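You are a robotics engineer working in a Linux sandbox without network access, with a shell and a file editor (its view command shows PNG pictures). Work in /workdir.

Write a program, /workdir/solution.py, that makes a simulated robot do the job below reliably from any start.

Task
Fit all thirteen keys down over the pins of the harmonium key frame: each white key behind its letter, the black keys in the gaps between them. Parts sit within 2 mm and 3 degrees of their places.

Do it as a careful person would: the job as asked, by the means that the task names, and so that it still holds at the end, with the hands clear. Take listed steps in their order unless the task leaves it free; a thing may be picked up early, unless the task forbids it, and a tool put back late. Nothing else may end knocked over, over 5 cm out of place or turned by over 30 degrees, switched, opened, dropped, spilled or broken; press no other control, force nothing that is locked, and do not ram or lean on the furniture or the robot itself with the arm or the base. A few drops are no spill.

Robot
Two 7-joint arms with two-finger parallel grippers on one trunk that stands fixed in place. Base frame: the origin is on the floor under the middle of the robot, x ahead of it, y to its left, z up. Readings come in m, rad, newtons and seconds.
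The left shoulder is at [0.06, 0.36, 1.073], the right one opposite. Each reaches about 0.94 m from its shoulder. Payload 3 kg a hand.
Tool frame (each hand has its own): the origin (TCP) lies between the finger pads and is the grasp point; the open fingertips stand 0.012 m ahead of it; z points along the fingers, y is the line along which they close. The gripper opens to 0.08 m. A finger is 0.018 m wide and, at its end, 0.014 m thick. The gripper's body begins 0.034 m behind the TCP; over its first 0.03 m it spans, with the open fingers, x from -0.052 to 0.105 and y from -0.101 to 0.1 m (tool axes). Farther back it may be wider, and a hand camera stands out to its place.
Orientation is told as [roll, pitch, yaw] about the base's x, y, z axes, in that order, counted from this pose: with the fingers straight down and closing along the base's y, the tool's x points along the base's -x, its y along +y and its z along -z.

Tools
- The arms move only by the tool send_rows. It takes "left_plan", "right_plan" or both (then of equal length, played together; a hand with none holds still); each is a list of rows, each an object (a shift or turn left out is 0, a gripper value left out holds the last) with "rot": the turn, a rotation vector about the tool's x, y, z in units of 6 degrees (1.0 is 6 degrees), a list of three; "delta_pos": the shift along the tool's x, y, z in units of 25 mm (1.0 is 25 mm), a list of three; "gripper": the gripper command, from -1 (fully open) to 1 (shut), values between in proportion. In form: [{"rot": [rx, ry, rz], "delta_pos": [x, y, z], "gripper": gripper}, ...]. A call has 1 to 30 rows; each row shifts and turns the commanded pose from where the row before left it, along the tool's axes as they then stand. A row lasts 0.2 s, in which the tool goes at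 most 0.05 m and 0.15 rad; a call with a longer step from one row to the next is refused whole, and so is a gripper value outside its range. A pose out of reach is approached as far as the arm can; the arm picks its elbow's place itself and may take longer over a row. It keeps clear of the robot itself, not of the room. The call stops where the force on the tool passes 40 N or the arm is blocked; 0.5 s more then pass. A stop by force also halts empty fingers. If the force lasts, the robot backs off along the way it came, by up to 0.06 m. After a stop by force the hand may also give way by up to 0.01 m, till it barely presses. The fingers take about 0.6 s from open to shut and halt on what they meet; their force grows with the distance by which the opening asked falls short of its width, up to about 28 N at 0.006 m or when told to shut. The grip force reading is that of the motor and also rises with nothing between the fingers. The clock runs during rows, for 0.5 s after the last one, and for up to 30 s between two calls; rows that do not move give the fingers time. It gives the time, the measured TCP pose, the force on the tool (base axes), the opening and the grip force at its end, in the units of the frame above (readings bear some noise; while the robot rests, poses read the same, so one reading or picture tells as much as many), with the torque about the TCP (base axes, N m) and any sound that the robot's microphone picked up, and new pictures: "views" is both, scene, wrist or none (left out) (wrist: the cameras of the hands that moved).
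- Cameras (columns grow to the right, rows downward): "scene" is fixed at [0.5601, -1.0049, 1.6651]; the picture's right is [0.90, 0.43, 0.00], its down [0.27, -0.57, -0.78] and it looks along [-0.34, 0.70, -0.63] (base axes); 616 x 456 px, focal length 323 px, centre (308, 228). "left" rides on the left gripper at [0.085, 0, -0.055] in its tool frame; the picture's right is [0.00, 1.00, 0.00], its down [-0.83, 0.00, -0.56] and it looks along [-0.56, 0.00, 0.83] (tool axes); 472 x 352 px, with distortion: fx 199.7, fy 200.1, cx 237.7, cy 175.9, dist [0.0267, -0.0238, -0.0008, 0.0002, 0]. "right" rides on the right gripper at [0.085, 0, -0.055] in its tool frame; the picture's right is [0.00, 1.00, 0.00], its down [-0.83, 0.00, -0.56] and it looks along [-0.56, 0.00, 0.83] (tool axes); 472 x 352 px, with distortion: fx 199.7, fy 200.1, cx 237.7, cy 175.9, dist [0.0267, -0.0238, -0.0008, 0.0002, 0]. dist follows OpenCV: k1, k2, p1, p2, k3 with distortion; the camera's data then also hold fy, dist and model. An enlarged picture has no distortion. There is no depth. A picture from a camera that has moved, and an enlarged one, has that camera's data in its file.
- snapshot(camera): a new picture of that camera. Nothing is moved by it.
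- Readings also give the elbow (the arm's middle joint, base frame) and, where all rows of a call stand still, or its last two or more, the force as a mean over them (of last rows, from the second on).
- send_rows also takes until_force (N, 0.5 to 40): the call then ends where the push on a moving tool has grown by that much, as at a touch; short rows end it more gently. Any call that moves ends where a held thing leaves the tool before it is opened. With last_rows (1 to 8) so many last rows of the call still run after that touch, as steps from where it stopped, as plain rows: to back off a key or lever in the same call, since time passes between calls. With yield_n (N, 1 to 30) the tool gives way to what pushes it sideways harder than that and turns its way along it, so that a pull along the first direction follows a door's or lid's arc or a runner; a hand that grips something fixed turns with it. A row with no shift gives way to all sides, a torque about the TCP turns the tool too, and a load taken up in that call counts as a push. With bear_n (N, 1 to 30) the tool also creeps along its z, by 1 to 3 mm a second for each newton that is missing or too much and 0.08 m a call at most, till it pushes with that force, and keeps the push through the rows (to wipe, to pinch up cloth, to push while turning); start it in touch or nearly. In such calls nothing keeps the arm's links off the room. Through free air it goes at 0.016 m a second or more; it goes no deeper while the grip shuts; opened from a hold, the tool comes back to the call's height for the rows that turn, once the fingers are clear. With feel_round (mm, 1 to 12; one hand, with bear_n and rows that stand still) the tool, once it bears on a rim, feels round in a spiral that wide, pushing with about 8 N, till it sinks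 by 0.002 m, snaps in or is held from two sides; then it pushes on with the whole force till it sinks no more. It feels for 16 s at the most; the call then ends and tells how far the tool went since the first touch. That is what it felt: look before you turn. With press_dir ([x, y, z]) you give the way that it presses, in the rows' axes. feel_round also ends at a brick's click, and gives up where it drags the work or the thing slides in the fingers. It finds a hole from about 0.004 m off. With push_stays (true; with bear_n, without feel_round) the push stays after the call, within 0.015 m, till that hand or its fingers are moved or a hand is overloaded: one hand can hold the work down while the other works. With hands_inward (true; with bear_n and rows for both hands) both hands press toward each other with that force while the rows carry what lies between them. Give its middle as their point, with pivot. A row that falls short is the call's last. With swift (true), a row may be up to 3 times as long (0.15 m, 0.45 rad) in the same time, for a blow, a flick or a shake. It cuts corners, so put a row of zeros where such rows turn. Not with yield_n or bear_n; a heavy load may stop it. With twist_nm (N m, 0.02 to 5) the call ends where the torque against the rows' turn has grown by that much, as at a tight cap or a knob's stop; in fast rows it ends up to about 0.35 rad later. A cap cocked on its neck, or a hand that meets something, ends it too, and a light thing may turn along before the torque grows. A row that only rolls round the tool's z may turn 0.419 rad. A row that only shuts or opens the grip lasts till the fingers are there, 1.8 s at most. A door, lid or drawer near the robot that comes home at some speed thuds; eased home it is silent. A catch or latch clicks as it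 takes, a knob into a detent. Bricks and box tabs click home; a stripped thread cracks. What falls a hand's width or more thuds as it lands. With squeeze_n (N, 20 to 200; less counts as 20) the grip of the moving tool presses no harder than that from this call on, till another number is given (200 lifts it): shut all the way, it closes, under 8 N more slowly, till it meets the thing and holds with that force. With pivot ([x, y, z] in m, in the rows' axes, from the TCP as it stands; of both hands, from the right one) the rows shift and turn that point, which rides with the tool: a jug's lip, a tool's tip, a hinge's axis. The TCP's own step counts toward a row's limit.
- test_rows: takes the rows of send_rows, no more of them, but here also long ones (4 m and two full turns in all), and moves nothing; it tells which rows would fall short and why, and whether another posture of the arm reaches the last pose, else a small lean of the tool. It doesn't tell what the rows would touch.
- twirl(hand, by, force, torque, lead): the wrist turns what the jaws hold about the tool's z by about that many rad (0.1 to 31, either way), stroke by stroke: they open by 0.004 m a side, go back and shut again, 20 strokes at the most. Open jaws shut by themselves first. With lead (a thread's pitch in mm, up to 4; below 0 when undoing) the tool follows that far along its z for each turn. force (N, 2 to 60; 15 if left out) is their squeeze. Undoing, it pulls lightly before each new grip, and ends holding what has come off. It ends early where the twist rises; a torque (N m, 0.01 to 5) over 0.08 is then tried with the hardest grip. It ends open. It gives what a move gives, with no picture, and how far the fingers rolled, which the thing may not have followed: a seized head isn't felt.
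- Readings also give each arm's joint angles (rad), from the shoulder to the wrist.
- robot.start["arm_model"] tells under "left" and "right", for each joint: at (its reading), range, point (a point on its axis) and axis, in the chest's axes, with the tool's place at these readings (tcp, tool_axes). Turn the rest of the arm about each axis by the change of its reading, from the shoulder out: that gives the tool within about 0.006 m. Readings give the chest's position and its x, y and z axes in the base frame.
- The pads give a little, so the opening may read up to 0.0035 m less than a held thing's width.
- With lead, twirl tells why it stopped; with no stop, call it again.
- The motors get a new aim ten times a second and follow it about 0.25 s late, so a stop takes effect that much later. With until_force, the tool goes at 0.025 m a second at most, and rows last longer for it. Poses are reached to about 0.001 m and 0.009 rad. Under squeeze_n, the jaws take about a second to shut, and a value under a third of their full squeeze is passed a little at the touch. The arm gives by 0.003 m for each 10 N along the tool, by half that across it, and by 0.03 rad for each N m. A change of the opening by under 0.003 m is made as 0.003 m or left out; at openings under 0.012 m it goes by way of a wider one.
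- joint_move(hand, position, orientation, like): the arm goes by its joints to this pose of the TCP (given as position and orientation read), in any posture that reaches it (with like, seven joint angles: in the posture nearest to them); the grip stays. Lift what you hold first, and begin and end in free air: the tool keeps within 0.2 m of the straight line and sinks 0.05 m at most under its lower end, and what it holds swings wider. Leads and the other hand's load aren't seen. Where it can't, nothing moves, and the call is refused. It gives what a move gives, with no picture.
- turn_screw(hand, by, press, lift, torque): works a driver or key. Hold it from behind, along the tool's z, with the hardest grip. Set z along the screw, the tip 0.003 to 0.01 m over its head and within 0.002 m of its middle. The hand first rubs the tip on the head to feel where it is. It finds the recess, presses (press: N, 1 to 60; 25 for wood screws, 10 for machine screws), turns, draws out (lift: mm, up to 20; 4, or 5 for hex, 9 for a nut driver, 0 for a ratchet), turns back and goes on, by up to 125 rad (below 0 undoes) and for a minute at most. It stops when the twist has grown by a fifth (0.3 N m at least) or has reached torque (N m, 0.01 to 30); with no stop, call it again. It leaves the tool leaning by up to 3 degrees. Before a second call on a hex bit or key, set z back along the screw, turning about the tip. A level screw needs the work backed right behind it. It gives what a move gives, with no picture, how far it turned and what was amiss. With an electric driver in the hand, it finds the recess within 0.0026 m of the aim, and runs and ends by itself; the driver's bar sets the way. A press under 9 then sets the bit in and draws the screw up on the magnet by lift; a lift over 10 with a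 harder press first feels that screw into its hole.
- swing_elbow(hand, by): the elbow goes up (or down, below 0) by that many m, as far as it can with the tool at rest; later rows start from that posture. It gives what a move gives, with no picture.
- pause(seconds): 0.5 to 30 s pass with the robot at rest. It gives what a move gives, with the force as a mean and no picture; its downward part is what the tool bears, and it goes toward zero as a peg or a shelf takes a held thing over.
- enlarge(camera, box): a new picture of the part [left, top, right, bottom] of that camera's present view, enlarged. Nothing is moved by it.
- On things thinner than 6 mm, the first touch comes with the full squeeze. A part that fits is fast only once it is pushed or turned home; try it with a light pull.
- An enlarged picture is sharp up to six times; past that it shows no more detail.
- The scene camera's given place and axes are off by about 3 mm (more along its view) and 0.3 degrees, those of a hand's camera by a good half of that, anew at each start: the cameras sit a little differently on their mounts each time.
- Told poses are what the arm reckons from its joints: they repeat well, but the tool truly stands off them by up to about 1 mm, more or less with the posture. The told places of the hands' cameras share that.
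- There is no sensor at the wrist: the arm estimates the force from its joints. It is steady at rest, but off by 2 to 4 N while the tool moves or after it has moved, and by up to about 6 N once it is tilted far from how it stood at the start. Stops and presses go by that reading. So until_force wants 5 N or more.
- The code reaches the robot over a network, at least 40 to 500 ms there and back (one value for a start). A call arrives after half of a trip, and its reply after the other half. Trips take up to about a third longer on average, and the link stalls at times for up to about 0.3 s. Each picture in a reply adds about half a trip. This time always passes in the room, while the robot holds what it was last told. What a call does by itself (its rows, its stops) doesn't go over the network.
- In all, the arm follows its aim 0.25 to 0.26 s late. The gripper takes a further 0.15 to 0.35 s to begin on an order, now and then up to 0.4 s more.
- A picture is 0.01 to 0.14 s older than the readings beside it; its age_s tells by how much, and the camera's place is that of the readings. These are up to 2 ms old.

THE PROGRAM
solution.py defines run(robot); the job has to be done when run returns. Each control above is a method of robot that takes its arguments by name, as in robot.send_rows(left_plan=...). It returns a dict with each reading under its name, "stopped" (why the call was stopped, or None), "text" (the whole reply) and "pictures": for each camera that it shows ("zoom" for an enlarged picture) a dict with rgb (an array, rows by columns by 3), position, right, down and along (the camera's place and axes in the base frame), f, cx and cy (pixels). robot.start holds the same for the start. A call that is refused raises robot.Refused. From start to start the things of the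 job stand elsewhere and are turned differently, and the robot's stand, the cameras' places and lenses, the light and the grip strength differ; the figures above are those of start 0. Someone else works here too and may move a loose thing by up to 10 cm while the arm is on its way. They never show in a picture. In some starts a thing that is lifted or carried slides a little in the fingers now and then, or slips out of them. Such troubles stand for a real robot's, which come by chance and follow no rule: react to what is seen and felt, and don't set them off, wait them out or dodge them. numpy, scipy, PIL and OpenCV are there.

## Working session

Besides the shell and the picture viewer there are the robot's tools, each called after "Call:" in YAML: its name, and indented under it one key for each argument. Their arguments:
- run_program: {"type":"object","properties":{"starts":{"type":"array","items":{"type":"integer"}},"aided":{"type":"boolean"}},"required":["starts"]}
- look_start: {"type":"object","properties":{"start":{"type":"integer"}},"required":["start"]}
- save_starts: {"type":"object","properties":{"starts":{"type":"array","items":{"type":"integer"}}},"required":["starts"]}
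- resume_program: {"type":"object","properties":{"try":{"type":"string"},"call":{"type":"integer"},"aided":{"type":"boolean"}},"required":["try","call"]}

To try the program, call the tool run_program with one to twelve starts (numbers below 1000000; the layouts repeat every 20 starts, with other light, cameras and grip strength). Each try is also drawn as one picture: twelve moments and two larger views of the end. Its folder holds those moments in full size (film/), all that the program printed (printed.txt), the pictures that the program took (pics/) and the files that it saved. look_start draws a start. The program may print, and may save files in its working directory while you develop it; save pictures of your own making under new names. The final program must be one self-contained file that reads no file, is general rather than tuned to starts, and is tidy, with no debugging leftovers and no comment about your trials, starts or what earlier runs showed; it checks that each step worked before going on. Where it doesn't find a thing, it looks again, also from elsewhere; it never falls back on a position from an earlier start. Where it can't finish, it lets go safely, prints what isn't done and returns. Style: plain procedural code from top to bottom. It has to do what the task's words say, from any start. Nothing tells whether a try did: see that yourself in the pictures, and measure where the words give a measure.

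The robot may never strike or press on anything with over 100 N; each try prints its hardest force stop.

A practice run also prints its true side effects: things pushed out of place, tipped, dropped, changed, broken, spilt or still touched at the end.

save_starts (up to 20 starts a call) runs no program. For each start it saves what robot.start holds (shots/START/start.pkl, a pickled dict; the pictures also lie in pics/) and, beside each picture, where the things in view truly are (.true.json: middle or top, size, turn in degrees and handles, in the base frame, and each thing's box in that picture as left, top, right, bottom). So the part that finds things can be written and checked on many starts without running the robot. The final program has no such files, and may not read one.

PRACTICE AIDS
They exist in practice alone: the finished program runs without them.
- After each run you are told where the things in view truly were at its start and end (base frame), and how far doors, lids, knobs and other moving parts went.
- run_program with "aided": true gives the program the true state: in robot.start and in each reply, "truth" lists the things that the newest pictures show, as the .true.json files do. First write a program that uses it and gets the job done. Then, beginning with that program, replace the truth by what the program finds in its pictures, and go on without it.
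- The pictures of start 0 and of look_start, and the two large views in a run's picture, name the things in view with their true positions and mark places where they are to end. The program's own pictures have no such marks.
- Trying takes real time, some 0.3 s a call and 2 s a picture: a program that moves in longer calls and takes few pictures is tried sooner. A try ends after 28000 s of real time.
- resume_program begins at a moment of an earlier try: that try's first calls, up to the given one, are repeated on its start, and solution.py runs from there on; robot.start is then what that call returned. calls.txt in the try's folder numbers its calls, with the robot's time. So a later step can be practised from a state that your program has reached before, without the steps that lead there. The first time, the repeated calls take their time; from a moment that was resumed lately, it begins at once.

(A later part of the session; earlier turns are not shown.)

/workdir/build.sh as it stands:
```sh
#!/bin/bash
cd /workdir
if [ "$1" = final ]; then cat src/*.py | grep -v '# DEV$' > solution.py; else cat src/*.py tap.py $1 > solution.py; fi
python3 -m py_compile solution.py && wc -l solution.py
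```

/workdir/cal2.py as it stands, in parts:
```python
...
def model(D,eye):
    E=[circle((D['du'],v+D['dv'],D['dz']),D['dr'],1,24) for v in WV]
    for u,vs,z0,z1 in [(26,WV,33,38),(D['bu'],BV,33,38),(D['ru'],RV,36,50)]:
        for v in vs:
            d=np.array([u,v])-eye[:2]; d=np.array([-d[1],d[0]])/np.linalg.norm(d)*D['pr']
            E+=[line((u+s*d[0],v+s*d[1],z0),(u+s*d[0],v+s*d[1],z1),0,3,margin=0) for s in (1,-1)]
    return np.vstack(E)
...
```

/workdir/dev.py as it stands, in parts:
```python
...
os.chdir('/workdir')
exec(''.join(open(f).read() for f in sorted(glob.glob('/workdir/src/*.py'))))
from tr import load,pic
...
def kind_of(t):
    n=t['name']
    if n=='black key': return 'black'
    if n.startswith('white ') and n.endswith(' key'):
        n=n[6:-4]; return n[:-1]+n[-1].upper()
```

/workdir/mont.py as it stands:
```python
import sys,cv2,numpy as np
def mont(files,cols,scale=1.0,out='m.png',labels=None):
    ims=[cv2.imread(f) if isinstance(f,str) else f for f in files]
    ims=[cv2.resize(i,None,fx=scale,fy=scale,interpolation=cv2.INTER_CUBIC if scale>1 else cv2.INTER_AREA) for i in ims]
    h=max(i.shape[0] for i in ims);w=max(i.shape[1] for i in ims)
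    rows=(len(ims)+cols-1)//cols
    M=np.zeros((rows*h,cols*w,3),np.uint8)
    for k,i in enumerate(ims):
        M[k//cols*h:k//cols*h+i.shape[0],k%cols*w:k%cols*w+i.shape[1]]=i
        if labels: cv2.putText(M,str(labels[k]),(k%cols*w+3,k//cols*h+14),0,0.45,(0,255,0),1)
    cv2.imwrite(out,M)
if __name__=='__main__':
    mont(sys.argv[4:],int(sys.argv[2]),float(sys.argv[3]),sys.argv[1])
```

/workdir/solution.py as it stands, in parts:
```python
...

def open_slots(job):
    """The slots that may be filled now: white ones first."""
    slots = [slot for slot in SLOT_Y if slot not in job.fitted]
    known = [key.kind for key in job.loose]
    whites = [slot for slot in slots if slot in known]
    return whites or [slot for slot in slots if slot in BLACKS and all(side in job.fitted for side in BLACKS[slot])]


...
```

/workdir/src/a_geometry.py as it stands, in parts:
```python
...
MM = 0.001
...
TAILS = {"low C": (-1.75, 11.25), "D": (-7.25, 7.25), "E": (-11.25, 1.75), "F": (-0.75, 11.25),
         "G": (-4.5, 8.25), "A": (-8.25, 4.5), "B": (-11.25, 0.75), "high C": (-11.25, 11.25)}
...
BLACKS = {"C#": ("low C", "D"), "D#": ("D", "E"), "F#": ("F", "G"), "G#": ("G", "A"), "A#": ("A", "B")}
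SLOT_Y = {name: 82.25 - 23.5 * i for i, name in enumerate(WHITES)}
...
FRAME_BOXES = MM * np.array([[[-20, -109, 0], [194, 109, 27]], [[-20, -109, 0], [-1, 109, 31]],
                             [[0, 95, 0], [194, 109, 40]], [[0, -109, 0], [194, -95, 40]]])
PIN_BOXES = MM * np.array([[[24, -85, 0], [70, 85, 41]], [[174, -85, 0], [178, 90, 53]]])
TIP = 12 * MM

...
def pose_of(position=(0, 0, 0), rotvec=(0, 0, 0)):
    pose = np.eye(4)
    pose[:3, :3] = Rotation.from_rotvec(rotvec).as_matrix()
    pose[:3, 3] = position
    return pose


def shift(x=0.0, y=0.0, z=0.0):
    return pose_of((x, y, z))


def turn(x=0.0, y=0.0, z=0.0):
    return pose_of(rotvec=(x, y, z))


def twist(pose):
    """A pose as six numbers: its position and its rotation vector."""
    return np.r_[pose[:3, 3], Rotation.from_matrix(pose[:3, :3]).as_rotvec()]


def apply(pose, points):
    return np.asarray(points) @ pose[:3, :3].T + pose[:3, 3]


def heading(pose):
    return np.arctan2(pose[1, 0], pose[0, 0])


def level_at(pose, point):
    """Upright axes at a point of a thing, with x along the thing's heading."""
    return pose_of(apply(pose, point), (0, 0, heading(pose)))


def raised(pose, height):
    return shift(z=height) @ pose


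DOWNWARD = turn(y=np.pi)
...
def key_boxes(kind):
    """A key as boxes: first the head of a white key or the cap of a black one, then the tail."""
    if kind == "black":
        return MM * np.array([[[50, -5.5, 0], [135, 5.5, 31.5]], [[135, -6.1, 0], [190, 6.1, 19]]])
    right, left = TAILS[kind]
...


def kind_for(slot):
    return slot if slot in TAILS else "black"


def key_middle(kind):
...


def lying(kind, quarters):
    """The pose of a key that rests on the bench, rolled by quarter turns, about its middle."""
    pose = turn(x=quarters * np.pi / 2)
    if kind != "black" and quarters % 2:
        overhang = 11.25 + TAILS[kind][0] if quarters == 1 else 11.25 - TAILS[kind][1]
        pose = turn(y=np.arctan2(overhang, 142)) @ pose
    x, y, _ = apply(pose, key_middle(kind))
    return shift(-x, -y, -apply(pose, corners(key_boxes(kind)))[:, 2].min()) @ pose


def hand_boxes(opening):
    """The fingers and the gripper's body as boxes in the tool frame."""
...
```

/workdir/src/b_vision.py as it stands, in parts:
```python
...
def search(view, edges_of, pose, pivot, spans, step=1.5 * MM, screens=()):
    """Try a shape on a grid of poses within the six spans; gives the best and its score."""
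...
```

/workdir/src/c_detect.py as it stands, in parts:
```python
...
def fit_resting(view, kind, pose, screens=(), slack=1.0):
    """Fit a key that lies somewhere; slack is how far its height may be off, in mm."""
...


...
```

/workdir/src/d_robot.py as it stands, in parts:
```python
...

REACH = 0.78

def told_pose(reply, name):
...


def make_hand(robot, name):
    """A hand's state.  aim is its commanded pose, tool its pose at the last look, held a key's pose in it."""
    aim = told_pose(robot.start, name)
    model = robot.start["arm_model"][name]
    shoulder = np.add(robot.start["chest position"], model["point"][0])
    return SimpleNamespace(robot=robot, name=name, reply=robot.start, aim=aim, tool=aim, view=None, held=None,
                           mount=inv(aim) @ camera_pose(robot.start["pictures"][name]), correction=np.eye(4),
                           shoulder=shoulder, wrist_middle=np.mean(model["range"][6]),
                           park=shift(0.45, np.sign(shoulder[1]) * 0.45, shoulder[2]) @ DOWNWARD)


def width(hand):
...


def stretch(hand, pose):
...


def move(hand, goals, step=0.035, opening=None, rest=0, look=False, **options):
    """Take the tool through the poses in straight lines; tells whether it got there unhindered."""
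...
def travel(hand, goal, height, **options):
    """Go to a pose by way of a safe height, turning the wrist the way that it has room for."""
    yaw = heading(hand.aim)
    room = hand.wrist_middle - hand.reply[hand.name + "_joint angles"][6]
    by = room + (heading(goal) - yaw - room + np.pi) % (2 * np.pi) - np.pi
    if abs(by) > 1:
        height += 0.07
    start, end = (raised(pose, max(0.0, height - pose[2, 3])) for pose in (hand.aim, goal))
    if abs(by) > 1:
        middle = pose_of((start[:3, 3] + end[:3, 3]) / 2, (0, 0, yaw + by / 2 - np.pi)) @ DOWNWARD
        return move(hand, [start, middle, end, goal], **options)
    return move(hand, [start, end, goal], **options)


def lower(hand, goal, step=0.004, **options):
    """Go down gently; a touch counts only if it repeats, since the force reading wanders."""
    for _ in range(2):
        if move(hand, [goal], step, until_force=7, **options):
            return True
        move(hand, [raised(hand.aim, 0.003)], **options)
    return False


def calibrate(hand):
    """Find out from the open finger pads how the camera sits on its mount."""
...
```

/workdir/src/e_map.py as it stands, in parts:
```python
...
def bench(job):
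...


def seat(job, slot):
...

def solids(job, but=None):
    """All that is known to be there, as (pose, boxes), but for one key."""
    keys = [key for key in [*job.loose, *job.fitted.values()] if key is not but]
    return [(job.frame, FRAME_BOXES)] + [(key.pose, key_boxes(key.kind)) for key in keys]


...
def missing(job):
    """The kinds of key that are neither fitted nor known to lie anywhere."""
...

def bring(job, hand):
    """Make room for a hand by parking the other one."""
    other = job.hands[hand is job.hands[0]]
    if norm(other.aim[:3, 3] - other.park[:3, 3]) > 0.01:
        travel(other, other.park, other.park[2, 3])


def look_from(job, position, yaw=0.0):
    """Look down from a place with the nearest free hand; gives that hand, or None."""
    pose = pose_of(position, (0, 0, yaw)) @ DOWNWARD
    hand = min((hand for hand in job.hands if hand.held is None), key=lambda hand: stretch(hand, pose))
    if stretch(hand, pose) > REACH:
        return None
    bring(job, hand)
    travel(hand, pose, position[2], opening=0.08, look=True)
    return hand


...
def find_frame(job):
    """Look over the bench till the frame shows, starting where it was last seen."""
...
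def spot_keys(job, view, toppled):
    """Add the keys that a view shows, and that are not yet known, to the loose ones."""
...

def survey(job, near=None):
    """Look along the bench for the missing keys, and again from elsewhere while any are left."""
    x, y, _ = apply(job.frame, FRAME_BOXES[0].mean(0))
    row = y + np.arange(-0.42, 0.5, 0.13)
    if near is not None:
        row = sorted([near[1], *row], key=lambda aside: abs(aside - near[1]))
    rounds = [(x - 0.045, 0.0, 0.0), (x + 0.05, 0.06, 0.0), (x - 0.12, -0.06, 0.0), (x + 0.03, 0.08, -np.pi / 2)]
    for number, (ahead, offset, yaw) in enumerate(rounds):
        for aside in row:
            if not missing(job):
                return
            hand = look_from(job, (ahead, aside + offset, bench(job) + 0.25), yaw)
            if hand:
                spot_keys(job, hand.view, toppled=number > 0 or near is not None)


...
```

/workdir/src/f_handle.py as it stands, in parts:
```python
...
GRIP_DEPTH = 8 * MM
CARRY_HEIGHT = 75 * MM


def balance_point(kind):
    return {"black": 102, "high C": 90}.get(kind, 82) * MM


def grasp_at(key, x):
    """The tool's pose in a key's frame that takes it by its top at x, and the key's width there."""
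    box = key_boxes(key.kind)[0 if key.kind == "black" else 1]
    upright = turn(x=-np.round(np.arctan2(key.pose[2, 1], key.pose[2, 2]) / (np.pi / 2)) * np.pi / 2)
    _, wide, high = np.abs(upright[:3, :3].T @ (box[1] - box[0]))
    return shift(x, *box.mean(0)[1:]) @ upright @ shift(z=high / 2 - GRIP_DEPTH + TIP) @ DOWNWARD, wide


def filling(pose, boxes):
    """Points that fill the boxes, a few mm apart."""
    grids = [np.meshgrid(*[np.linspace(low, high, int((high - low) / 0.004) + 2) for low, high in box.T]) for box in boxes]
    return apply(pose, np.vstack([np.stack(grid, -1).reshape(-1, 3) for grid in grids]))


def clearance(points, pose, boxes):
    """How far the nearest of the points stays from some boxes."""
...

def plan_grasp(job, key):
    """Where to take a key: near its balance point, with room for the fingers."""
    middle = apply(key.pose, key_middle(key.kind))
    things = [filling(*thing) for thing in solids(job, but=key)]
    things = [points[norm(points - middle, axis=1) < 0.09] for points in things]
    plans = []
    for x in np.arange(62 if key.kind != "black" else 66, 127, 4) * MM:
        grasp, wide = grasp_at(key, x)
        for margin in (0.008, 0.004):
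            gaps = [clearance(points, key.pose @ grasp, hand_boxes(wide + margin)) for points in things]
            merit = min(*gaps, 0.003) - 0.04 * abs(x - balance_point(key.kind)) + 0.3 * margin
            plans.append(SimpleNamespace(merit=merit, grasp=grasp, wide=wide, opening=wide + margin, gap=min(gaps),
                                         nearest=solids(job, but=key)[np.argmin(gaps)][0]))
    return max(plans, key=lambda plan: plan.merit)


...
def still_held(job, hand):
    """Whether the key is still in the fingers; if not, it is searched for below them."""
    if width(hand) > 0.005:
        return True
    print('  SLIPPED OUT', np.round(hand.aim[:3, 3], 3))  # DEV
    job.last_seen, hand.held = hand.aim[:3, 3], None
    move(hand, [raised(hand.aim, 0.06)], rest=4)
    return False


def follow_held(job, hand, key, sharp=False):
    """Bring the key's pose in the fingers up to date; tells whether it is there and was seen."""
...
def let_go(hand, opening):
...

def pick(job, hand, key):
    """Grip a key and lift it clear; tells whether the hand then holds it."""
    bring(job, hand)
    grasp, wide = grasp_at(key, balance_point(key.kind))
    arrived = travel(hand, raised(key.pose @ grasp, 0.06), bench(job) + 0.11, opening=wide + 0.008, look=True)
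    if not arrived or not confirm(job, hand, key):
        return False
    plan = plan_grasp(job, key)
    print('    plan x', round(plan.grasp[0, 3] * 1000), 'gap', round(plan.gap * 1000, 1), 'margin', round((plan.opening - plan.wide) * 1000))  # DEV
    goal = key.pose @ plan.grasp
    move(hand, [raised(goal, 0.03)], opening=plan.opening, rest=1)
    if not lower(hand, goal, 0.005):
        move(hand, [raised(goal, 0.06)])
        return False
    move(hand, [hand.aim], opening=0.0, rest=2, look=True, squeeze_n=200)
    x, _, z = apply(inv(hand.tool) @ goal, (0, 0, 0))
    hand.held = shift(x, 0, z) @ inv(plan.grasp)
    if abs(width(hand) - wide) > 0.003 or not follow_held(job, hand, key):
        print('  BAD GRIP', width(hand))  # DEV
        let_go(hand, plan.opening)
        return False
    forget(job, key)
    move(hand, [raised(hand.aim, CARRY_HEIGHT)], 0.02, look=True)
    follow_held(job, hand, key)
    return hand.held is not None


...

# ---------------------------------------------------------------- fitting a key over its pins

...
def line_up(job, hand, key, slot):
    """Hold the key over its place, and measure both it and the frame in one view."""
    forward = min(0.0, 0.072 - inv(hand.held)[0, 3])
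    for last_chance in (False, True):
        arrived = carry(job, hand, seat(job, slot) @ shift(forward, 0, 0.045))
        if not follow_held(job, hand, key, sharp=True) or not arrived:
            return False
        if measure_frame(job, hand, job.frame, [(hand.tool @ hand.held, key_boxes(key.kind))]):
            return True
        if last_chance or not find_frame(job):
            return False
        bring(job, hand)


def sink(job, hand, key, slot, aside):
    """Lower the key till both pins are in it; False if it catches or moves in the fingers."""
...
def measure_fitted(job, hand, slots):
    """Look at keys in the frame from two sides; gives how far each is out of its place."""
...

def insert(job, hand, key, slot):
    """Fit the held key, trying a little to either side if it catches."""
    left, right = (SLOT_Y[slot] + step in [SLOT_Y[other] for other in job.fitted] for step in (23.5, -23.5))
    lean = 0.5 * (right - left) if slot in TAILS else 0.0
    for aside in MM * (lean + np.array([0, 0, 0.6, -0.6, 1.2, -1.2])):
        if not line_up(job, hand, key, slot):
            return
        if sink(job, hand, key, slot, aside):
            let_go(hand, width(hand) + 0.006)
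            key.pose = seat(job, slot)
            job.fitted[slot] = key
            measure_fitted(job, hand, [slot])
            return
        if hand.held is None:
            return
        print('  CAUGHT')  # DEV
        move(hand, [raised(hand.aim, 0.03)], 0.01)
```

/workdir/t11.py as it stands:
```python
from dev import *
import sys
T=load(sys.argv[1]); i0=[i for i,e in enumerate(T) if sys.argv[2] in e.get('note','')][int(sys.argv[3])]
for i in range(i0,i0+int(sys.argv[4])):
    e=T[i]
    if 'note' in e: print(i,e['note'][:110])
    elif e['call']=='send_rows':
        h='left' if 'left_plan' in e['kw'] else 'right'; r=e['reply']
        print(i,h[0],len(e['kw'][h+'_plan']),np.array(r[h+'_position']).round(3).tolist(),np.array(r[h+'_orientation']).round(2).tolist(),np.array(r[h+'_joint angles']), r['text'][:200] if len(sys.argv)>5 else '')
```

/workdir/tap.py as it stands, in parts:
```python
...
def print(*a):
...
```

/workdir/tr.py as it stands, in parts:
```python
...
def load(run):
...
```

View /workdir/v/a.png

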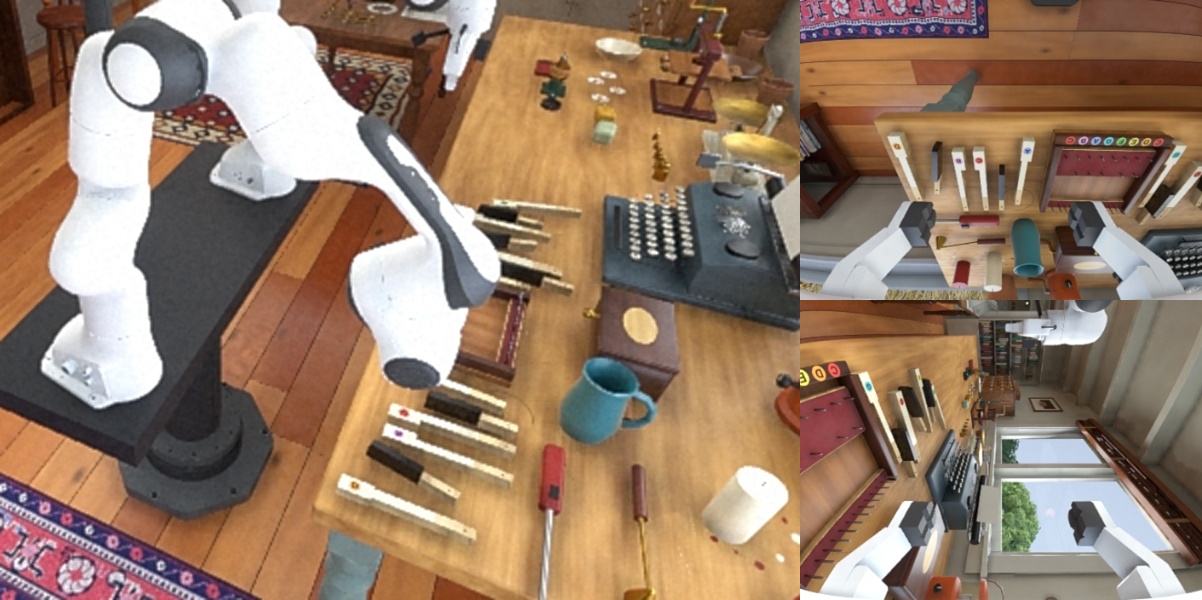

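```bash
cd /workdir && python3 - <<'E'
from dev import *
import glob
for d in sorted(glob.glob('runs/00[89]_*')):
    T=load(d[5:]); last={}; out=[]; note=''
    for i,e in enumerate(T):
        if 'note' in e: note=e['note'][:30]; continue
        for t in e['reply'].get('truth') or []:
            if 'frame' in t['name'] or (kind_of(t) and kind_of(t)!='black'):
                c=np.array(t['centre']); n=t['name']
                if n in last and norm(c-last[n][0])>0.02 and abs(c[2]-last[n][0][2])<0.004 and (c[2]<0.815 or 'frame' in n):
                    out.append('%s %s->%s yaw %d->%d t=%s'%(n[6:],last[n][0][:2].tolist(),c[:2].tolist(),last[n][1]+90,t['yaw']+90,e['reply'].get('time')))
                last[n]=(c,t['yaw'])
    print(d[5:],out)
E
grep -n "frame" runs/011_start103/log.txt | awk 'NR<=14' | cut -c1-120; grep -n -E "STEP|short" runs/011_start103/log.txt | head -14 | cut -c1-150
```

```text
3:    frame left [ 0.4  0.3  1.3 -0.5 -0.3  1.5] 1.0 0.02
23:    frame left [-0.7  0.1 -0.4 -0.2 -0.   0.3] 0.98 0.02
30:    frame left [ 0.   0.   0.2 -0.5 -0.1 -0.3] 0.98 0.02
31:    frame left [-0.3  0.1 -0.2  0.1 -0.1  0.5] 0.98 0.02
39:    frame left [-0.  -0.1 -0.1 -0.  -0.   0. ] 0.99 0.02
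46:    frame left [ 0.2  0.   0.1 -0.3 -0.  -0.3] 0.98 0.02
47:    frame left [ 0.   0.1 -0.1  0.2 -0.1  0.2] 0.98 0.02
55:    frame left [ 0.1  0.   0.3 -0.1 -0.1  0.3] 0.98 0.02
62:    frame left [ 0.   0.1 -0.1 -0.  -0.  -0.4] 0.98 0.02
63:    frame left [-0.1 -0.   0.2  0.7 -0.1  0. ] 0.99 0.02
71:    frame right [-0.8 -1.   0.6  0.   0.1 -3.4] 0.99 0.03
78:    frame right [-0.  -0.  -0.  -0.2 -0.  -0.2] 0.98 0.02
79:    frame right [-0.  -0.1  0.   0.9  0.1  0.1] 1.0 0.02
366:    frame right [ 0.2  0.3 -0.1 -0.9  0.  -0.1] 0.98 0.02
17:STEP G G left left t 57.5
33:STEP F F left left t 93.6
49:STEP E E left left t 131.7
65:STEP D D right right t 39.3
81:STEP low C low C right left t 211.2
87:      short right stopped in row 8 (right hand): the force on the tool changed by as muc [-0.3 -0.1  0.2  0.   1.9 -3.2] [-2.8, -0.9, 0.0]
88:STEP low C low C right left t 238.9
94:STEP low C low C right left t 261.1
100:STEP low C low C right left t 283.4
106:STEP low C low C right left t 305.6
112:STEP low C low C right left t 328.0
118:STEP low C low C right left t 349.9
124:STEP low C low C right left t 372.1
130:STEP low C low C right left t 394.1Traceback (most recent call last):
  File "<stdin>", line 4, in <module>
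  File "/workdir/tr.py", line 4, in load
    T=pickle.load(open('runs/%s/trace.pkl'%run,'rb'))
                  ~~~~^^^^^^^^^^^^^^^^^^^^^^^^^^^^^^
FileNotFoundError: [Errno 2] No such file or directory: 'runs/008_start1/trace.pkl'
```

```bash
cd /workdir && python3 - <<'E'
from dev import *
import glob
for d in sorted(glob.glob('runs/0*/trace.pkl')):
    r=d.split('/')[1]; T=load(r); last={}; out=[]; note=''
    for i,e in enumerate(T):
        if 'note' in e: note=e['note'][:30]; continue
        for t in e['reply'].get('truth') or []:
            if 'frame' in t['name'] or (kind_of(t) and kind_of(t)!='black'):
                c=np.array(t['centre']); n=t['name']
                if n in last and norm(c-last[n][0])>0.02 and abs(c[2]-last[n][0][2])<0.004 and (c[2]<0.815 or 'frame' in n):
                    out.append('%s %s->%s yaw %d->%d t=%s'%(n[6:],last[n][0][:2].tolist(),c[:2].tolist(),last[n][1]+90,t['yaw']+90,e['reply'].get('time')))
                last[n]=(c,t['yaw'])
    if out: print(r,out)
E
sed -n 64,96p runs/011_start103/log.txt | cut -c1-130; python3 t11.py 011_start103 "STEP low C" 0 22; cat runs/011_start103/printed.txt
```

```text
009_start102 ['low c key [0.693, -0.4]->[0.751, -0.404] yaw 4->5 t=35.5']
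009_start103 ['e key [0.757, 0.392]->[0.696, 0.395] yaw -7->-7 t=101.2', 'e key [0.696, 0.395]->[0.665, 0.396] yaw -7->-7 t=103.2']
    seated E [ 0.2  0.2 -0.9  0.2 -0.1 -0.3] 0.99
STEP D D right right t 39.3
    confirm D [1.2 0.9 0.3 0.  5.1 0.9] 1.0 -0.1
    plan x 82 gap 3.6 margin 8
    held  [-0.3 -0.1  0.1  0.   1.9  0. ] [0.81, 0.81] 0.0139
    held  [-0.3  0.   0.3 -0.  -2.5  0. ] [0.83, 0.83] 0.0139
    held sharp [ 0.1  0.  -0.2  0.1  1.8  1.1] [0.97, 0.81] 0.0139
    frame right [-0.8 -1.   0.6  0.   0.1 -3.4] 0.99 0.03
    held  [-0.1 -0.1  0.2  0.  -0.9  0. ] [0.99, 0.91] 0.0139
    at [ 0.06  0.4  29.54  0.06 -0.05 28.91] True
    held  [ 0.1 -0.  -0.   0.  -0.6  0. ] [0.98, 0.96] 0.0139
    at [ 0.46 -0.54 17.29  0.45  0.19 17.91] True
    held  [ 0.8 -0.  -0.7  0.   4.5  0. ] [0.88, 0.88] 0.0139
    at [-0.16  0.59  9.85 -0.16  0.71  9.77] True
    frame right [-0.  -0.  -0.  -0.2 -0.  -0.2] 0.98 0.02
    frame right [-0.  -0.1  0.   0.9  0.1  0.1] 1.0 0.02
    seated D [-0.8 -0.2 -0.8 -0.8 -0.2 -1.7] 0.99
STEP low C low C right left t 211.2
    confirm low C [ 0.9  1.   0.5 -0.1  7.3  0.8] 0.97 0.0
    plan x 82 gap 7.4 margin 8
    held  [-0.7 -0.1  0.2  0.  -4.6  0. ] [0.92, 0.92] 0.0123
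    held  [-0.4 -0.   0.4 -0.  -1.9  0. ] [0.95, 0.95] 0.0123
    held  [-0.1 -0.   0.1 -0.  -0.6  0. ] [0.98, 0.91] 0.0123
      short right stopped in row 8 (right hand): the force on the tool changed by as muc [-0.3 -0.1  0.2  0.   1.9 -3.2] [-2.8, -0
STEP low C low C right left t 238.9
    confirm low C [-0.9 -0.4  0.3 -0.1  6.9 -0.2] 1.0 -0.5
    plan x 82 gap 7.0 margin 8
    held  [-0.3 -0.1  0.2  0.  -1.5  0. ] [0.92, 0.92] 0.0123
    held  [ 0.  -0.  -0.  -0.  -0.5  0. ] [0.91, 0.91] 0.0123
    held  [-0.3  0.   0.3 -0.  -1.7  0. ] [0.92, 0.92] 0.0123
STEP low C low C right left t 261.1
    confirm low C [-1.  -0.4  0.5 -0.1  6.3  0.7] 1.0 -0.6
    plan x 82 gap 6.9 margin 8
169 STEP low C low C right left t 211.2
170 r 16 [0.649, -0.186, 0.884] [0.0, 0.0, 0.0] [ 0.27  0.44  0.02  1.97 -0.01  0.73  0.29] 
171     confirm low C [ 0.9  1.   0.5 -0.1  7.3  0.8] 0.97 0.0
172     plan x 82 gap 7.4 margin 8
173 r 3 [0.65, -0.184, 0.855] [0.0, 0.01, 0.01] [ 0.27  0.5   0.02  1.96 -0.01  0.69  0.28] 
174 r 8 [0.651, -0.184, 0.824] [0.0, 0.01, 0.01] [ 0.27  0.56  0.02  1.95 -0.01  0.63  0.29] 
175 r 5 [0.651, -0.184, 0.825] [0.0, 0.01, 0.01] [ 0.27  0.56  0.02  1.95 -0.01  0.63  0.29] 
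176     held  [-0.7 -0.1  0.2  0.  -4.6  0. ] [0.92, 0.92] 0.0123
177 r 6 [0.65, -0.184, 0.9] [0.0, 0.01, 0.01] [ 0.27  0.42  0.02  1.96 -0.01  0.77  0.28] 
178     held  [-0.4 -0.   0.4 -0.  -1.9  0. ] [0.95, 0.95] 0.0123
179 r 8 [0.649, -0.183, 0.87] [0.0, 0.01, 0.01] [ 0.27  0.47  0.02  1.97 -0.01  0.71  0.29] 
180     held  [-0.1 -0.   0.1 -0.  -0.6  0. ] [0.98, 0.91] 0.0123
181 r 2 [0.649, -0.184, 0.85] [0.0, 0.01, 0.01] [ 0.27  0.51  0.02  1.97 -0.01  0.68  0.29] 
182 r 8 [0.649, -0.184, 0.825] [0.0, 0.01, 0.01] [ 0.3   0.56 -0.01  1.96  0.01  0.63  0.27] 
183       short right stopped in row 8 (right hand): the force on the tool changed by as muc [-0.3 -0.1  0.2  0.  
184 r 2 [0.649, -0.184, 0.828] [0.0, 0.01, 0.01] [ 0.3   0.56 -0.01  1.96  0.01  0.64  0.27] 
185 r 2 [0.65, -0.184, 0.825] [0.0, 0.01, 0.01] [ 0.3   0.56 -0.01  1.96  0.01  0.63  0.27] 
186 r 5 [0.65, -0.184, 0.825] [0.0, 0.01, 0.01] [ 0.3   0.56 -0.01  1.96  0.01  0.63  0.27] 
187 r 3 [0.649, -0.184, 0.875] [0.0, 0.01, 0.01] [ 0.3   0.46 -0.01  1.97  0.01  0.72  0.27] 
188 STEP low C low C right left t 238.9
189 r 8 [0.65, -0.184, 0.885] [0.0, 0.0, 0.01] [ 0.3   0.44 -0.01  1.97  0.01  0.73  0.27] 
190     confirm low C [-0.9 -0.4  0.3 -0.1  6.9 -0.2] 1.0 -0.5
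```

View /workdir/runs/011_start103/film.png

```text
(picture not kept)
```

```bash
cd /workdir && awk 'NR>360' runs/011_start103/log.txt | grep -E "STEP|frame|short|CAUGHT|SLIP|spotted" | cut -c1-140 | sed 's/stopped in //' | awk '{ if ($1=="frame") { if ($0 ~ /[0-9][0-9]\./ || $(NF-1)<0.8) print } else print }' | head -50
```

```text
STEP B B right right t 1273.0
STEP high C high C left left t 174.6
STEP low C low C left left t 1353.6
      short left row 12 (left hand): the force on the tool passed its limit  [ 23.6   9.2 -99.9 550.7 -63.5  65.3] [2.4, -0.4, -0
STEP low C low C left left t 1384.1
      short left row 12 (left hand): the force on the tool passed its limit  [ 20.8   6.1 -94.  584.5 -23.9  24.1] [2.2, 0.3, -0.
STEP low C low C left left t 1412.2
      short left row 13 (left hand): the force on the tool passed its limit  [ 14.1  11.9 -75.2 453.7 -29.7  10. ] [2.1, 1.0, -0.
STEP low C low C left left t 1440.5
      short left row 15 (left hand): the force on the tool passed its limit  [  4.2   9.5 -29.5 163.8 -13.5   4.2] [2.5, 0.9, -0.
STEP low C low C left left t 1469.7
      short left row 15 (left hand): the force on the tool passed its limit  [  5.3   7.  -32.7 205.8  -9.7   3. ] [1.0, 3.3, -1.
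STEP low C low C left left t 1499.2
      short left row 15 (left hand): the force on the tool passed its limit  [  2.5  10.2 -26.5 151.8  -9.9   1.8] [4.2, -0.3, 1.
STEP low C low C left left t 1528.3
      short left row 14 (left hand): the force on the tool passed its limit  [  6.2   7.9 -32.4 205.8 -12.9   3.4] [4.0, 0.9, 2.0
```

```bash
cd /workdir && python3 - <<'E'
import glob,re,numpy as np
np.set_printoptions(precision=2,suppress=True,linewidth=200)
S={'w':[],'b':[]}; H={}
for f in glob.glob('runs/01[01]_*/log.txt'):
    if '108' in f: continue
    kind=None
    for l in open(f):
        if l.startswith('STEP'): kind='black' if 'black' in l else 'white'
        if 'seated' in l:
            n=np.array(re.findall(r'-?\d+\.\d*',l.split('[')[1]),float); S['b' if '#' in l else 'w'].append(n)
        if l.strip().startswith('held'):
            q=max(map(float,l.split('[')[2].split(']')[0].split(','))); H.setdefault((kind,'sharp' in l),[]).append(q)
for k,v in S.items():
    v=np.array(v); print(k,len(v)); print(v.min(0)); print(np.median(v,0)); print(v.max(0))
for k,v in H.items(): print(k,len(v),np.percentile(v,[0,2,10,50]))
E
grep -h -E "pads" runs/01[01]_*/log.txt; grep -c CAUGHT runs/01[01]_*/log.txt
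```

```text
w 41
[-0.9  -0.6  -1.5  -0.9  -1.4  -1.7   0.93]
[ 0.   -0.1  -0.8   0.   -0.4  -0.7   0.98]
[ 0.5  0.4 -0.2  0.5  0.3  0.2  1. ]
b 20
[-0.6 -0.7 -0.9 -0.6 -0.9 -0.7  0.8]
[ 0.05  0.   -0.15  0.05 -0.25  0.15  0.92]
[0.8  0.3  0.7  0.8  0.2  0.9  0.95]
('white', False) 547 [0.57 0.79 0.89 0.97]
('white', True) 48 [0.82 0.85 0.91 0.95]
('black', False) 124 [0.66 0.72 0.78 0.91]
('black', True) 22 [0.85 0.86 0.91 0.97]
  pads right [-0.52  1.46 -0.03] 0.99
  pads left [ 0.57 -1.03 -0.28] 0.97
  pads right [2.3  0.99 2.09] 1.0
  pads left [ 0.47 -0.97  1.04] 0.75
  pads right [0.62 1.17 1.89] 0.97
  pads left [ 2.38 -1.1  -2.04] 1.0
  pads right [ 1.68 -1.37  0.46] 1.0
  pads left [0.82 0.25 0.34] 1.0
  pads right [ 1.31  0.3  -0.12] 0.96
  pads left [0.77 1.49 1.02] 0.96
  pads right [ 0.65  0.79 -0.48] 0.99
  pads left [-0.12 -0.25  1.85] 0.73
  pads right [ 1.61 -0.77  3.06] 1.0
  pads left [ 0.33 -0.77  0.15] 0.89
runs/010_start100/log.txt:0
runs/011_start102/log.txt:0
runs/011_start103/log.txt:0
runs/011_start104/log.txt:0
runs/011_start108/log.txt:0
runs/011_start109/log.txt:1
runs/011_start17/log.txt:1
```

```bash
cd /workdir && cp -r src src_011 && python3 - <<'E'
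import re
def sub(f,a,b):
    s=open('src/'+f).read(); assert s.count(a)==1,(f,a,s.count(a)); open('src/'+f,'w').write(s.replace(a,b))
sub('a_geometry.py','PIN_BOXES = MM * np.array([[[24, -85, 0], [70, 85, 41]], [[174, -85, 0], [178, 90, 53]]])\n','')
sub('a_geometry.py','''def lying(kind, quarters):''','''def quarters_rolled(pose):
    """How a key lies: 0 is upright, 2 upside down, 1 and 3 on either side."""
    return int(np.round(np.arctan2(pose[2, 1], pose[2, 2]) / (np.pi / 2))) % 4


def lying(kind, quarters):''')
sub('d_robot.py','REACH = 0.78','REACH = 0.79')
sub('d_robot.py','''                           shoulder=shoulder, wrist_middle=np.mean(model["range"][6]),
''','''                           shoulder=shoulder, wrist_middle=np.mean(model["range"][6]),
                           wrist_sense=-np.sign(np.dot(model["axis"][6], model["tool_axes"][2])),
''')
sub('d_robot.py','''    room = hand.wrist_middle - hand.reply[hand.name + "_joint angles"][6]
''','''    now, then = (complex(*(pose[:2, 3] - hand.shoulder[:2])) for pose in (hand.aim, goal))
    room = hand.wrist_sense * (hand.wrist_middle - hand.reply[hand.name + "_joint angles"][6]) + np.angle(then / now)
''')
sub('d_robot.py','''def lower(hand''','''def park(hand):
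    """Take a hand out of the way, with its elbow up; tells whether it is there."""
    if norm(twist(inv(hand.aim) @ hand.park)) < 0.02:
        return True
    arrived = travel(hand, hand.park, hand.park[2, 3])
    high = hand.aim[2, 3] > hand.park[2, 3] - 0.05
    if high and (not arrived or hand.reply[hand.name + "_elbow"][2] < hand.shoulder[2] + 0.27):
        print('  POSTURE', hand.name, hand.reply[hand.name + "_joint angles"])  # DEV
        try:
            hand.reply = hand.robot.joint_move(hand=hand.name, position=hand.park[:3, 3].tolist(), orientation=[0, 0, 0],
                                               like=hand.robot.start[hand.name + "_joint angles"])
        except hand.robot.Refused:
            return arrived
        hand.aim = told_pose(hand.reply, hand.name)
    return norm(hand.aim[:3, 3] - hand.park[:3, 3]) < 0.02


def lower(hand''')
sub('e_map.py','''    keys = [key for key in [*job.loose, *job.fitted.values()] if key is not but]
    return [(job.frame, FRAME_BOXES)] + [(key.pose, key_boxes(key.kind)) for key in keys]
''','''    keys = [(key.pose, key_boxes(key.kind)) for key in [*job.loose, *job.fitted.values()] if key is not but]
    hands = [(hand.aim, hand_boxes(width(hand))) for hand in job.hands if hand.held is not None]
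    return [(job.frame, FRAME_BOXES), *keys, *hands]
''')
sub('e_map.py','''def bring(job, hand):
    """Make room for a hand by parking the other one."""
    other = job.hands[hand is job.hands[0]]
    if norm(other.aim[:3, 3] - other.park[:3, 3]) > 0.01:
        travel(other, other.park, other.park[2, 3])
''','''def other_hand(job, hand):
    return job.hands[hand is job.hands[0]]
''')
sub('e_map.py','''    if stretch(hand, pose) > REACH:
        return None
    bring(job, hand)
''','''    if stretch(hand, pose) > REACH - 0.02 or not park(other_hand(job, hand)):
        return None
''')
s=open('src/e_map.py').read()
s=s[:s.index('def survey(')]+'''def survey(job):
    """Look along the bench for the missing keys, and again from elsewhere while any are left."""
    near, job.lost_at = job.lost_at, None
    x, y, _ = apply(job.frame, FRAME_BOXES[0].mean(0))
    row = y + np.arange(-0.42, 0.5, 0.13)
    if near is not None:
        row = sorted([near[1], *row], key=lambda aside: abs(aside - near[1]))
    rounds = [(x - 0.045, 0.0, 0.0), (x + 0.05, 0.06, 0.0), (x - 0.12, -0.06, 0.0), (x + 0.03, 0.08, -np.pi / 2)]
    for number, (ahead, offset, yaw) in enumerate(rounds):
        for aside in row:
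            if not missing(job):
                return
            hand = look_from(job, (ahead, aside + offset, bench(job) + 0.25), yaw)
            if hand:
                spot_keys(job, hand.view, toppled=number > 0 or near is not None)


def locate(job, hand, key):
    """Measure a key from close above; tells whether it is there."""
    screens = solids(job, but=key)
    guess, _ = search(hand.view, partial(key_edges, key.kind), key.pose, level_at(key.pose, key_middle(key.kind)),
                      (0.009, 0.006, 0, 0, 0, 0.04), screens=screens)
    pose, quality = fit_resting(hand.view, key.kind, guess, screens, slack=2.0)
    print('    confirm', key.kind, np.round(twist(inv(key.pose) @ pose) * 1000, 1), round(quality, 2), round((pose[2, 3] - bench(job)) * 1000, 1))  # DEV
    if quality > 0.75:
        key.pose = pose
    return quality > 0.75


def forget(job, key):
    job.loose = [other for other in job.loose if other is not key]


'''
open('src/e_map.py','w').write(s)

s=open('src/f_handle.py').read()
def between(s,a,b,new):
    i,j=s.index(a),s.index(b); return s[:i]+new+s[j:]
s=between(s,'def balance_point','def filling','''def balance_point(kind):
    return {"black": 102, "high C": 90}.get(kind, 82) * MM


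def grip_spots(key, hand, ends):
    """Where along a key a hand may take it, so as to reach it at each of some poses."""
    spots = np.arange(66 if key.kind == "black" else 62, 127, 4) * MM
    return [x for x in spots if all(stretch(hand, end @ shift(x)) < REACH for end in ends)]


def grasp_at(key, x):
    """The tool's pose in a key's frame that takes it by its top at x, and the key's width there."""
    box = key_boxes(key.kind)[0 if key.kind == "black" else 1]
    upright = turn(x=-quarters_rolled(key.pose) * np.pi / 2)
    _, wide, high = np.abs(upright[:3, :3].T @ (box[1] - box[0]))
    return shift(x, *box.mean(0)[1:]) @ upright @ shift(z=high / 2 - GRIP_DEPTH + TIP) @ DOWNWARD, wide


''')
s=s.replace('def plan_grasp(job, key):','def plan_grasp(job, key, spots):').replace('''    for x in np.arange(62 if key.kind != "black" else 66, 127, 4) * MM:
        grasp''','''    for x in spots:
        grasp''')
s=s.replace('job.last_seen, hand.held = hand.aim[:3, 3], None','job.lost_at, hand.held = hand.aim[:3, 3], None')
s=between(s,'def pick(','# ---------------------------------------------------------------- fitting','''def hover(job, hand, key, spots):
    """Look at a key from just over where it is to be gripped."""
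    grasp, wide = grasp_at(key, min(spots, key=lambda x: abs(x - balance_point(key.kind))))
    return travel(hand, raised(key.pose @ grasp, 0.06), bench(job) + 0.11, opening=wide + 0.008, look=True)


def grip(job, hand, key, spots):
    """Go down and close the fingers on a key; tells whether they hold it as planned."""
    plan = plan_grasp(job, key, spots)
    print('    plan x', round(plan.grasp[0, 3] * 1000), 'gap', round(plan.gap * 1000, 1), 'margin', round((plan.opening - plan.wide) * 1000))  # DEV
    goal = key.pose @ plan.grasp
    move(hand, [raised(goal, 0.03)], opening=plan.opening, rest=1)
    if not lower(hand, goal, 0.005):
        move(hand, [raised(goal, 0.06)])
        return False
    move(hand, [hand.aim], opening=0.0, rest=2, look=True, squeeze_n=200)
    x, _, z = apply(inv(hand.tool) @ goal, (0, 0, 0))
    hand.held = shift(x, 0, z) @ inv(plan.grasp)
    if abs(width(hand) - plan.wide) > 0.003 or not follow_held(job, hand, key):
        print('  BAD GRIP', width(hand))  # DEV
        let_go(hand, plan.opening)
    return hand.held is not None


def pick(job, hand, key, spots):
    """Take a loose key and lift it clear; tells whether the hand then holds it."""
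    if not park(other_hand(job, hand)) or not hover(job, hand, key, spots):
        return False
    if not locate(job, hand, key):
        job.lost_at = apply(key.pose, key_middle(key.kind))
        job.mistaken.append((key.kind, job.lost_at))
        forget(job, key)
        return False
    if not grip(job, hand, key, spots):
        return False
    forget(job, key)
    move(hand, [raised(hand.aim, CARRY_HEIGHT)], 0.02, look=True)
    follow_held(job, hand, key)
    return hand.held is not None


def carry(job, hand, pose):
    """Bring the held key to a pose, over all that stands on the bench, and look at it."""
    goal = pose @ inv(hand.held)
    return travel(hand, goal, bench(job) + CARRY_HEIGHT + goal[2, 3] - pose[2, 3], step=0.03, look=True)


def free_place(job, key, suits, yaw=0.0):
    """The barest place for a key in the row of keys, of those that suit, and the gap around it."""
    points = np.vstack([filling(*thing) for thing in solids(job, but=key)])
    points = points[points[:, 2] < bench(job) + 0.005]
    room = MM * np.array([[[-100, -12, -50], [100, 12, 50]]])
    row = [place[1] for place in job.lain]
    best = -np.inf, None, -np.inf
    for ahead in (0.0, -0.02, -0.04, -0.06):
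        for y in np.arange(min(row), max(row), 0.005):
            place = pose_of((apply(job.frame, FRAME_BOXES[0].mean(0))[0] + ahead, y, bench(job)), (0, 0, yaw))
            if suits(place):
                gap = clearance(points[np.abs(points[:, 1] - y) < 0.15], place, room)
                merit = min(gap, 0.03) + 0.02 * (ahead - abs(y - key.pose[1, 3]))
                best = max(best, (merit, place, gap), key=lambda item: item[0])
    return best[1:]


def put_down(job, hand, key, place):
    """Lay the held key on the bench; tells whether the hand is then free."""
    pose = place @ lying(key.kind, quarters_rolled(key.pose))
    arrived = carry(job, hand, raised(pose, 0.045))
    follow_held(job, hand, key)
    if arrived and hand.held is not None:
        goal = pose @ inv(hand.held)
        move(hand, [raised(goal, 0.025)])
        lower(hand, raised(goal, -0.001))
        let_go(hand, width(hand) + 0.008)
        key.pose = pose
        job.loose.append(key)
    return hand.held is None


def turn_over(job, hand, key, by):
    """Roll the held key by a quarter turn: the other hand takes its tail, rolls it and hands it back."""
    helper = other_hand(job, hand)
    yaw = np.sign(helper.shoulder[1]) * np.pi / 2
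    roll = quarters_rolled(key.pose) * np.pi / 2
    place, _ = free_place(job, key, lambda place: max(stretch(hand, place) + 0.05, stretch(helper, place) - 0.05) < REACH, yaw)
    if place is None:
        return False
    pose = raised(place, HANDOVER_HEIGHT) @ turn(x=roll) @ shift(*-key_middle(key.kind))
    if not carry(job, hand, pose) or not follow_held(job, hand, key):
        return False
    key.pose = hand.tool @ hand.held
    tail = key.pose @ shift(0.176, *key_boxes(key.kind)[1].mean(0)[1:]) @ turn(x=-roll)
    # The helper's camera turns between facing the robot and facing up, where it is clear of the bench.
    start = 0.0 if by * yaw < 0 else -by
    facing, before, after = (tail @ turn(x=angle) @ turn(y=-np.pi / 2) for angle in (-yaw, start, start + by))
    back = shift(z=-0.06)
    if move(helper, [raised(facing @ back, 0.08), before @ back, before], 0.025, opening=0.05):
        move(helper, [before], opening=0.0, rest=3, squeeze_n=200)
    print('    helper', width(helper), helper.reply[helper.name + "_ft_force"], helper.reply[helper.name + "_joint angles"])  # DEV
    if 0.008 < width(helper) < 0.026:
        helper.held = inv(before) @ key.pose
        let_go(hand, 0.05)
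        move(helper, [after], rest=2)
        key.pose = helper.aim @ helper.held
        for _ in range(3):
            if still_held(job, helper) and hand.held is None:
                hover(job, hand, key, [balance_point(key.kind)])
                locate(job, hand, key)
                grip(job, hand, key, [balance_point(key.kind)])
    turned, helper.held = helper.held is not None and hand.held is not None, None
    move(helper, [helper.aim], opening=0.05, rest=3)
    move(helper, [helper.aim @ back, raised(facing @ back, 0.08), helper.park], look=True)
    return turned


''')
s=s.replace('CARRY_HEIGHT = 75 * MM\n','CARRY_HEIGHT = 75 * MM\nHANDOVER_HEIGHT = 165 * MM\n')
s=s.replace('''        if last_chance or not find_frame(job):
            return False
        bring(job, hand)
''','''        if last_chance or not find_frame(job) or not park(other_hand(job, hand)):
            return False
''')
open('src/f_handle.py','w').write(s)
E
cat > src/g_main.py <<'E'
# ---------------------------------------------------------------- the job

def open_slots(job):
    """The slots that may be filled now: white ones first."""
    slots = [slot for slot in SLOT_Y if slot not in job.fitted]
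    whites = [slot for slot in slots if any(key.kind == slot and key.failures < PATIENCE for key in job.loose)]
    return whites or [slot for slot in slots if slot in BLACKS and all(side in job.fitted for side in BLACKS[slot])]


def clear_away(job, key):
    """The step that moves a key that is in the way to a bare place that only one hand reaches, or None."""
    hand = min(job.hands, key=lambda hand: stretch(hand, key.pose @ shift(0.1)))
    spots = grip_spots(key, hand, [key.pose])
    place, gap = free_place(job, key, lambda place: stretch(hand, place) < REACH - 0.04 < stretch(other_hand(job, hand), place) - 0.06)
    if spots and gap > ROOM and key.failures < PATIENCE and plan_grasp(job, key, spots).gap > -0.002:
        return SimpleNamespace(key=key, hand=hand, spots=spots, slot=None, place=place, cost=2.0 + 2 * key.failures)


def next_step(job, key, slot):
    """What to do next to get a key to a slot, or None.

    Where no hand reaches both, the key is laid down between the hands first.
    """
    target = seat(job, slot)
    hand = min(job.hands, key=lambda hand: max(stretch(hand, end @ shift(0.1)) for end in (key.pose, target)))
    step = SimpleNamespace(key=key, hand=hand, spots=grip_spots(key, hand, [key.pose, target]), slot=slot, place=None,
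                           cost=max(stretch(hand, end) for end in (key.pose, target)))
    obstacle = None
    if not step.spots:
        step.hand = min(job.hands, key=lambda hand: stretch(hand, key.pose @ shift(0.1)))
        step.spots, step.slot, step.cost = grip_spots(key, step.hand, [key.pose]), None, step.cost + 1
        step.place, gap = free_place(job, key, lambda place: max(stretch(hand, place) for hand in job.hands) < REACH - 0.02)
        if not step.spots or step.place is None or not grip_spots(key, other_hand(job, step.hand), [target]):
            return None
        if gap < ROOM:
            others = [other for other in job.loose if other is not key]
            obstacle = min(others, key=lambda other: abs(other.pose[1, 3] - step.place[1, 3]), default=None)
            return clear_away(job, obstacle) if obstacle else None
    plan = plan_grasp(job, key, step.spots)
    if plan.gap < 0:
        step.cost += 3
        obstacle = next((other for other in job.loose if other.pose is plan.nearest), None)
    return obstacle and clear_away(job, obstacle) or step


def choose(job):
    """The easiest next step, or None.  Keys go in beside fitted ones where they can."""
    options = []
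    for key, slot in itertools.product(job.loose, open_slots(job)):
        step = next_step(job, key, slot) if kind_for(slot) == key.kind and key.failures < PATIENCE else None
        if step:
            apart = bool(job.fitted) and all(abs(SLOT_Y[slot] - SLOT_Y[other]) > 24 for other in job.fitted)
            way = norm(key.pose[:3, 3] - seat(job, slot)[:3, 3])
            options.append((step.cost + 0.2 * way + 1.5 * apart + 2 * key.failures + 4 * bool(quarters_rolled(key.pose)), step))
    return min(options, key=lambda option: option[0])[1] if options else None


def carry_out(job, step):
    """Take a key, set it upright, and fit it or lay it down; tells whether all went as planned."""
    key, hand = step.key, step.hand
    print('STEP', key.kind, step.slot, hand.name, None if step.place is None else np.round(step.place[:2, 3], 3), 'q', quarters_rolled(key.pose), 't', hand.reply['time'])  # DEV
    if not pick(job, hand, key, step.spots):
        return False
    home = pose_of((*apply(key.pose, key_middle(key.kind))[:2], bench(job)), (0, 0, heading(key.pose)))
    while quarters_rolled(key.pose) and turn_over(job, hand, key, np.pi / 2 * (-1 if quarters_rolled(key.pose) == 1 else 1)):
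        pass
    if hand.held is None:
        return False
    if step.slot and not quarters_rolled(key.pose) and insert(job, hand, key, step.slot):
        return True
    if step.place is not None and put_down(job, hand, key, step.place):
        return True
    if hand.held is not None:
        put_down(job, hand, key, home)
    return False


def run(robot):
    job = SimpleNamespace(hands=[make_hand(robot, "left"), make_hand(robot, "right")], frame=None,
                          loose=[], fitted={}, lain=[], mistaken=[], lost_at=None)
    for hand in sorted(job.hands, key=lambda hand: norm(hand.aim[:3, 3] - hand.park[:3, 3])):
        for ahead in (0.0, -0.08, 0.08):
            travel(hand, shift(ahead) @ hand.park, hand.park[2, 3], opening=0.08, rest=2, look=True)
            if calibrate(hand):
                break
    if find_frame(job):
        for _ in range(60):
            step = choose(job) if job.lost_at is None else None
            if step is None:
                survey(job)
                step = choose(job)
            if step is None:
                break
            if not carry_out(job, step):
                step.key.failures += 1
            if step.hand.held is not None:
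                break
    for hand in job.hands:
        park(hand)
    undone = [slot for slot in SLOT_Y if slot not in job.fitted]
    print("Not fitted: " + ", ".join(undone) if undone else "All thirteen keys are fitted.")
E
python3 - <<'E'
def sub(f,a,b):
    s=open('/workdir/src/'+f).read(); assert s.count(a)==1,(f,a,s.count(a)); open('/workdir/src/'+f,'w').write(s.replace(a,b))
sub('g_main.py','def open_slots(job):','PATIENCE = 6\nROOM = 12 * MM\n\n\ndef open_slots(job):')
s=open('/workdir/src/f_handle.py').read()
s=s[:s.index('def insert(')]+'''def insert(job, hand, key, slot):
    """Fit the held key, trying a little to either side if it catches; tells whether it is in."""
    left, right = (SLOT_Y[slot] + step in [SLOT_Y[other] for other in job.fitted] for step in (23.5, -23.5))
    lean = 0.5 * (right - left) if slot in TAILS else 0.0
    for aside in MM * (lean + np.array([0, 0, 0.6, -0.6, 1.2, -1.2])):
        if hand.held is None or not line_up(job, hand, key, slot):
            break
        if sink(job, hand, key, slot, aside):
            let_go(hand, width(hand) + 0.006)
            key.pose = seat(job, slot)
            job.fitted[slot] = key
            measure_fitted(job, hand, [slot])
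            return True
        print('  CAUGHT')  # DEV
        move(hand, [raised(hand.aim, 0.03)], 0.01)
    return False


'''
open('/workdir/src/f_handle.py','w').write(s)
E
cat > x2.py <<'E'
def _run(robot):
    job = SimpleNamespace(hands=[make_hand(robot, "left"), make_hand(robot, "right")], frame=None,
                          loose=[], fitted={}, lain=[], mistaken=[], lost_at=None)
    for hand in sorted(job.hands, key=lambda hand: norm(hand.aim[:3, 3] - hand.park[:3, 3])):
        travel(hand, hand.park, hand.park[2, 3], opening=0.08, rest=2, look=True); calibrate(hand)
    find_frame(job); survey(job)
    L,R=job.hands
    ks=sorted(job.loose,key=lambda k:k.pose[1,3])
    def test(hand,key,turns):
        print('STEP test',key.kind,hand.name,turns)
        if not pick(job,hand,key,grip_spots(key,hand,[key.pose])): return
        home = pose_of((*apply(key.pose, key_middle(key.kind))[:2], bench(job)), (0, 0, heading(key.pose)))
        for t in turns:
            ok=turn_over(job,hand,key,t*np.pi/2); print('  TURNED',ok,quarters_rolled(key.pose))
            if not ok: break
        if hand.held is not None: put_down(job,hand,key,home)
    test(L,ks[-1],[1]); test(L,ks[-1],[-1]); test(R,ks[1],[-1]); test(R,ks[1],[1])
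    for h in job.hands: park(h)
E
./build.sh x2.py
```

```text
1170 solution.py
```

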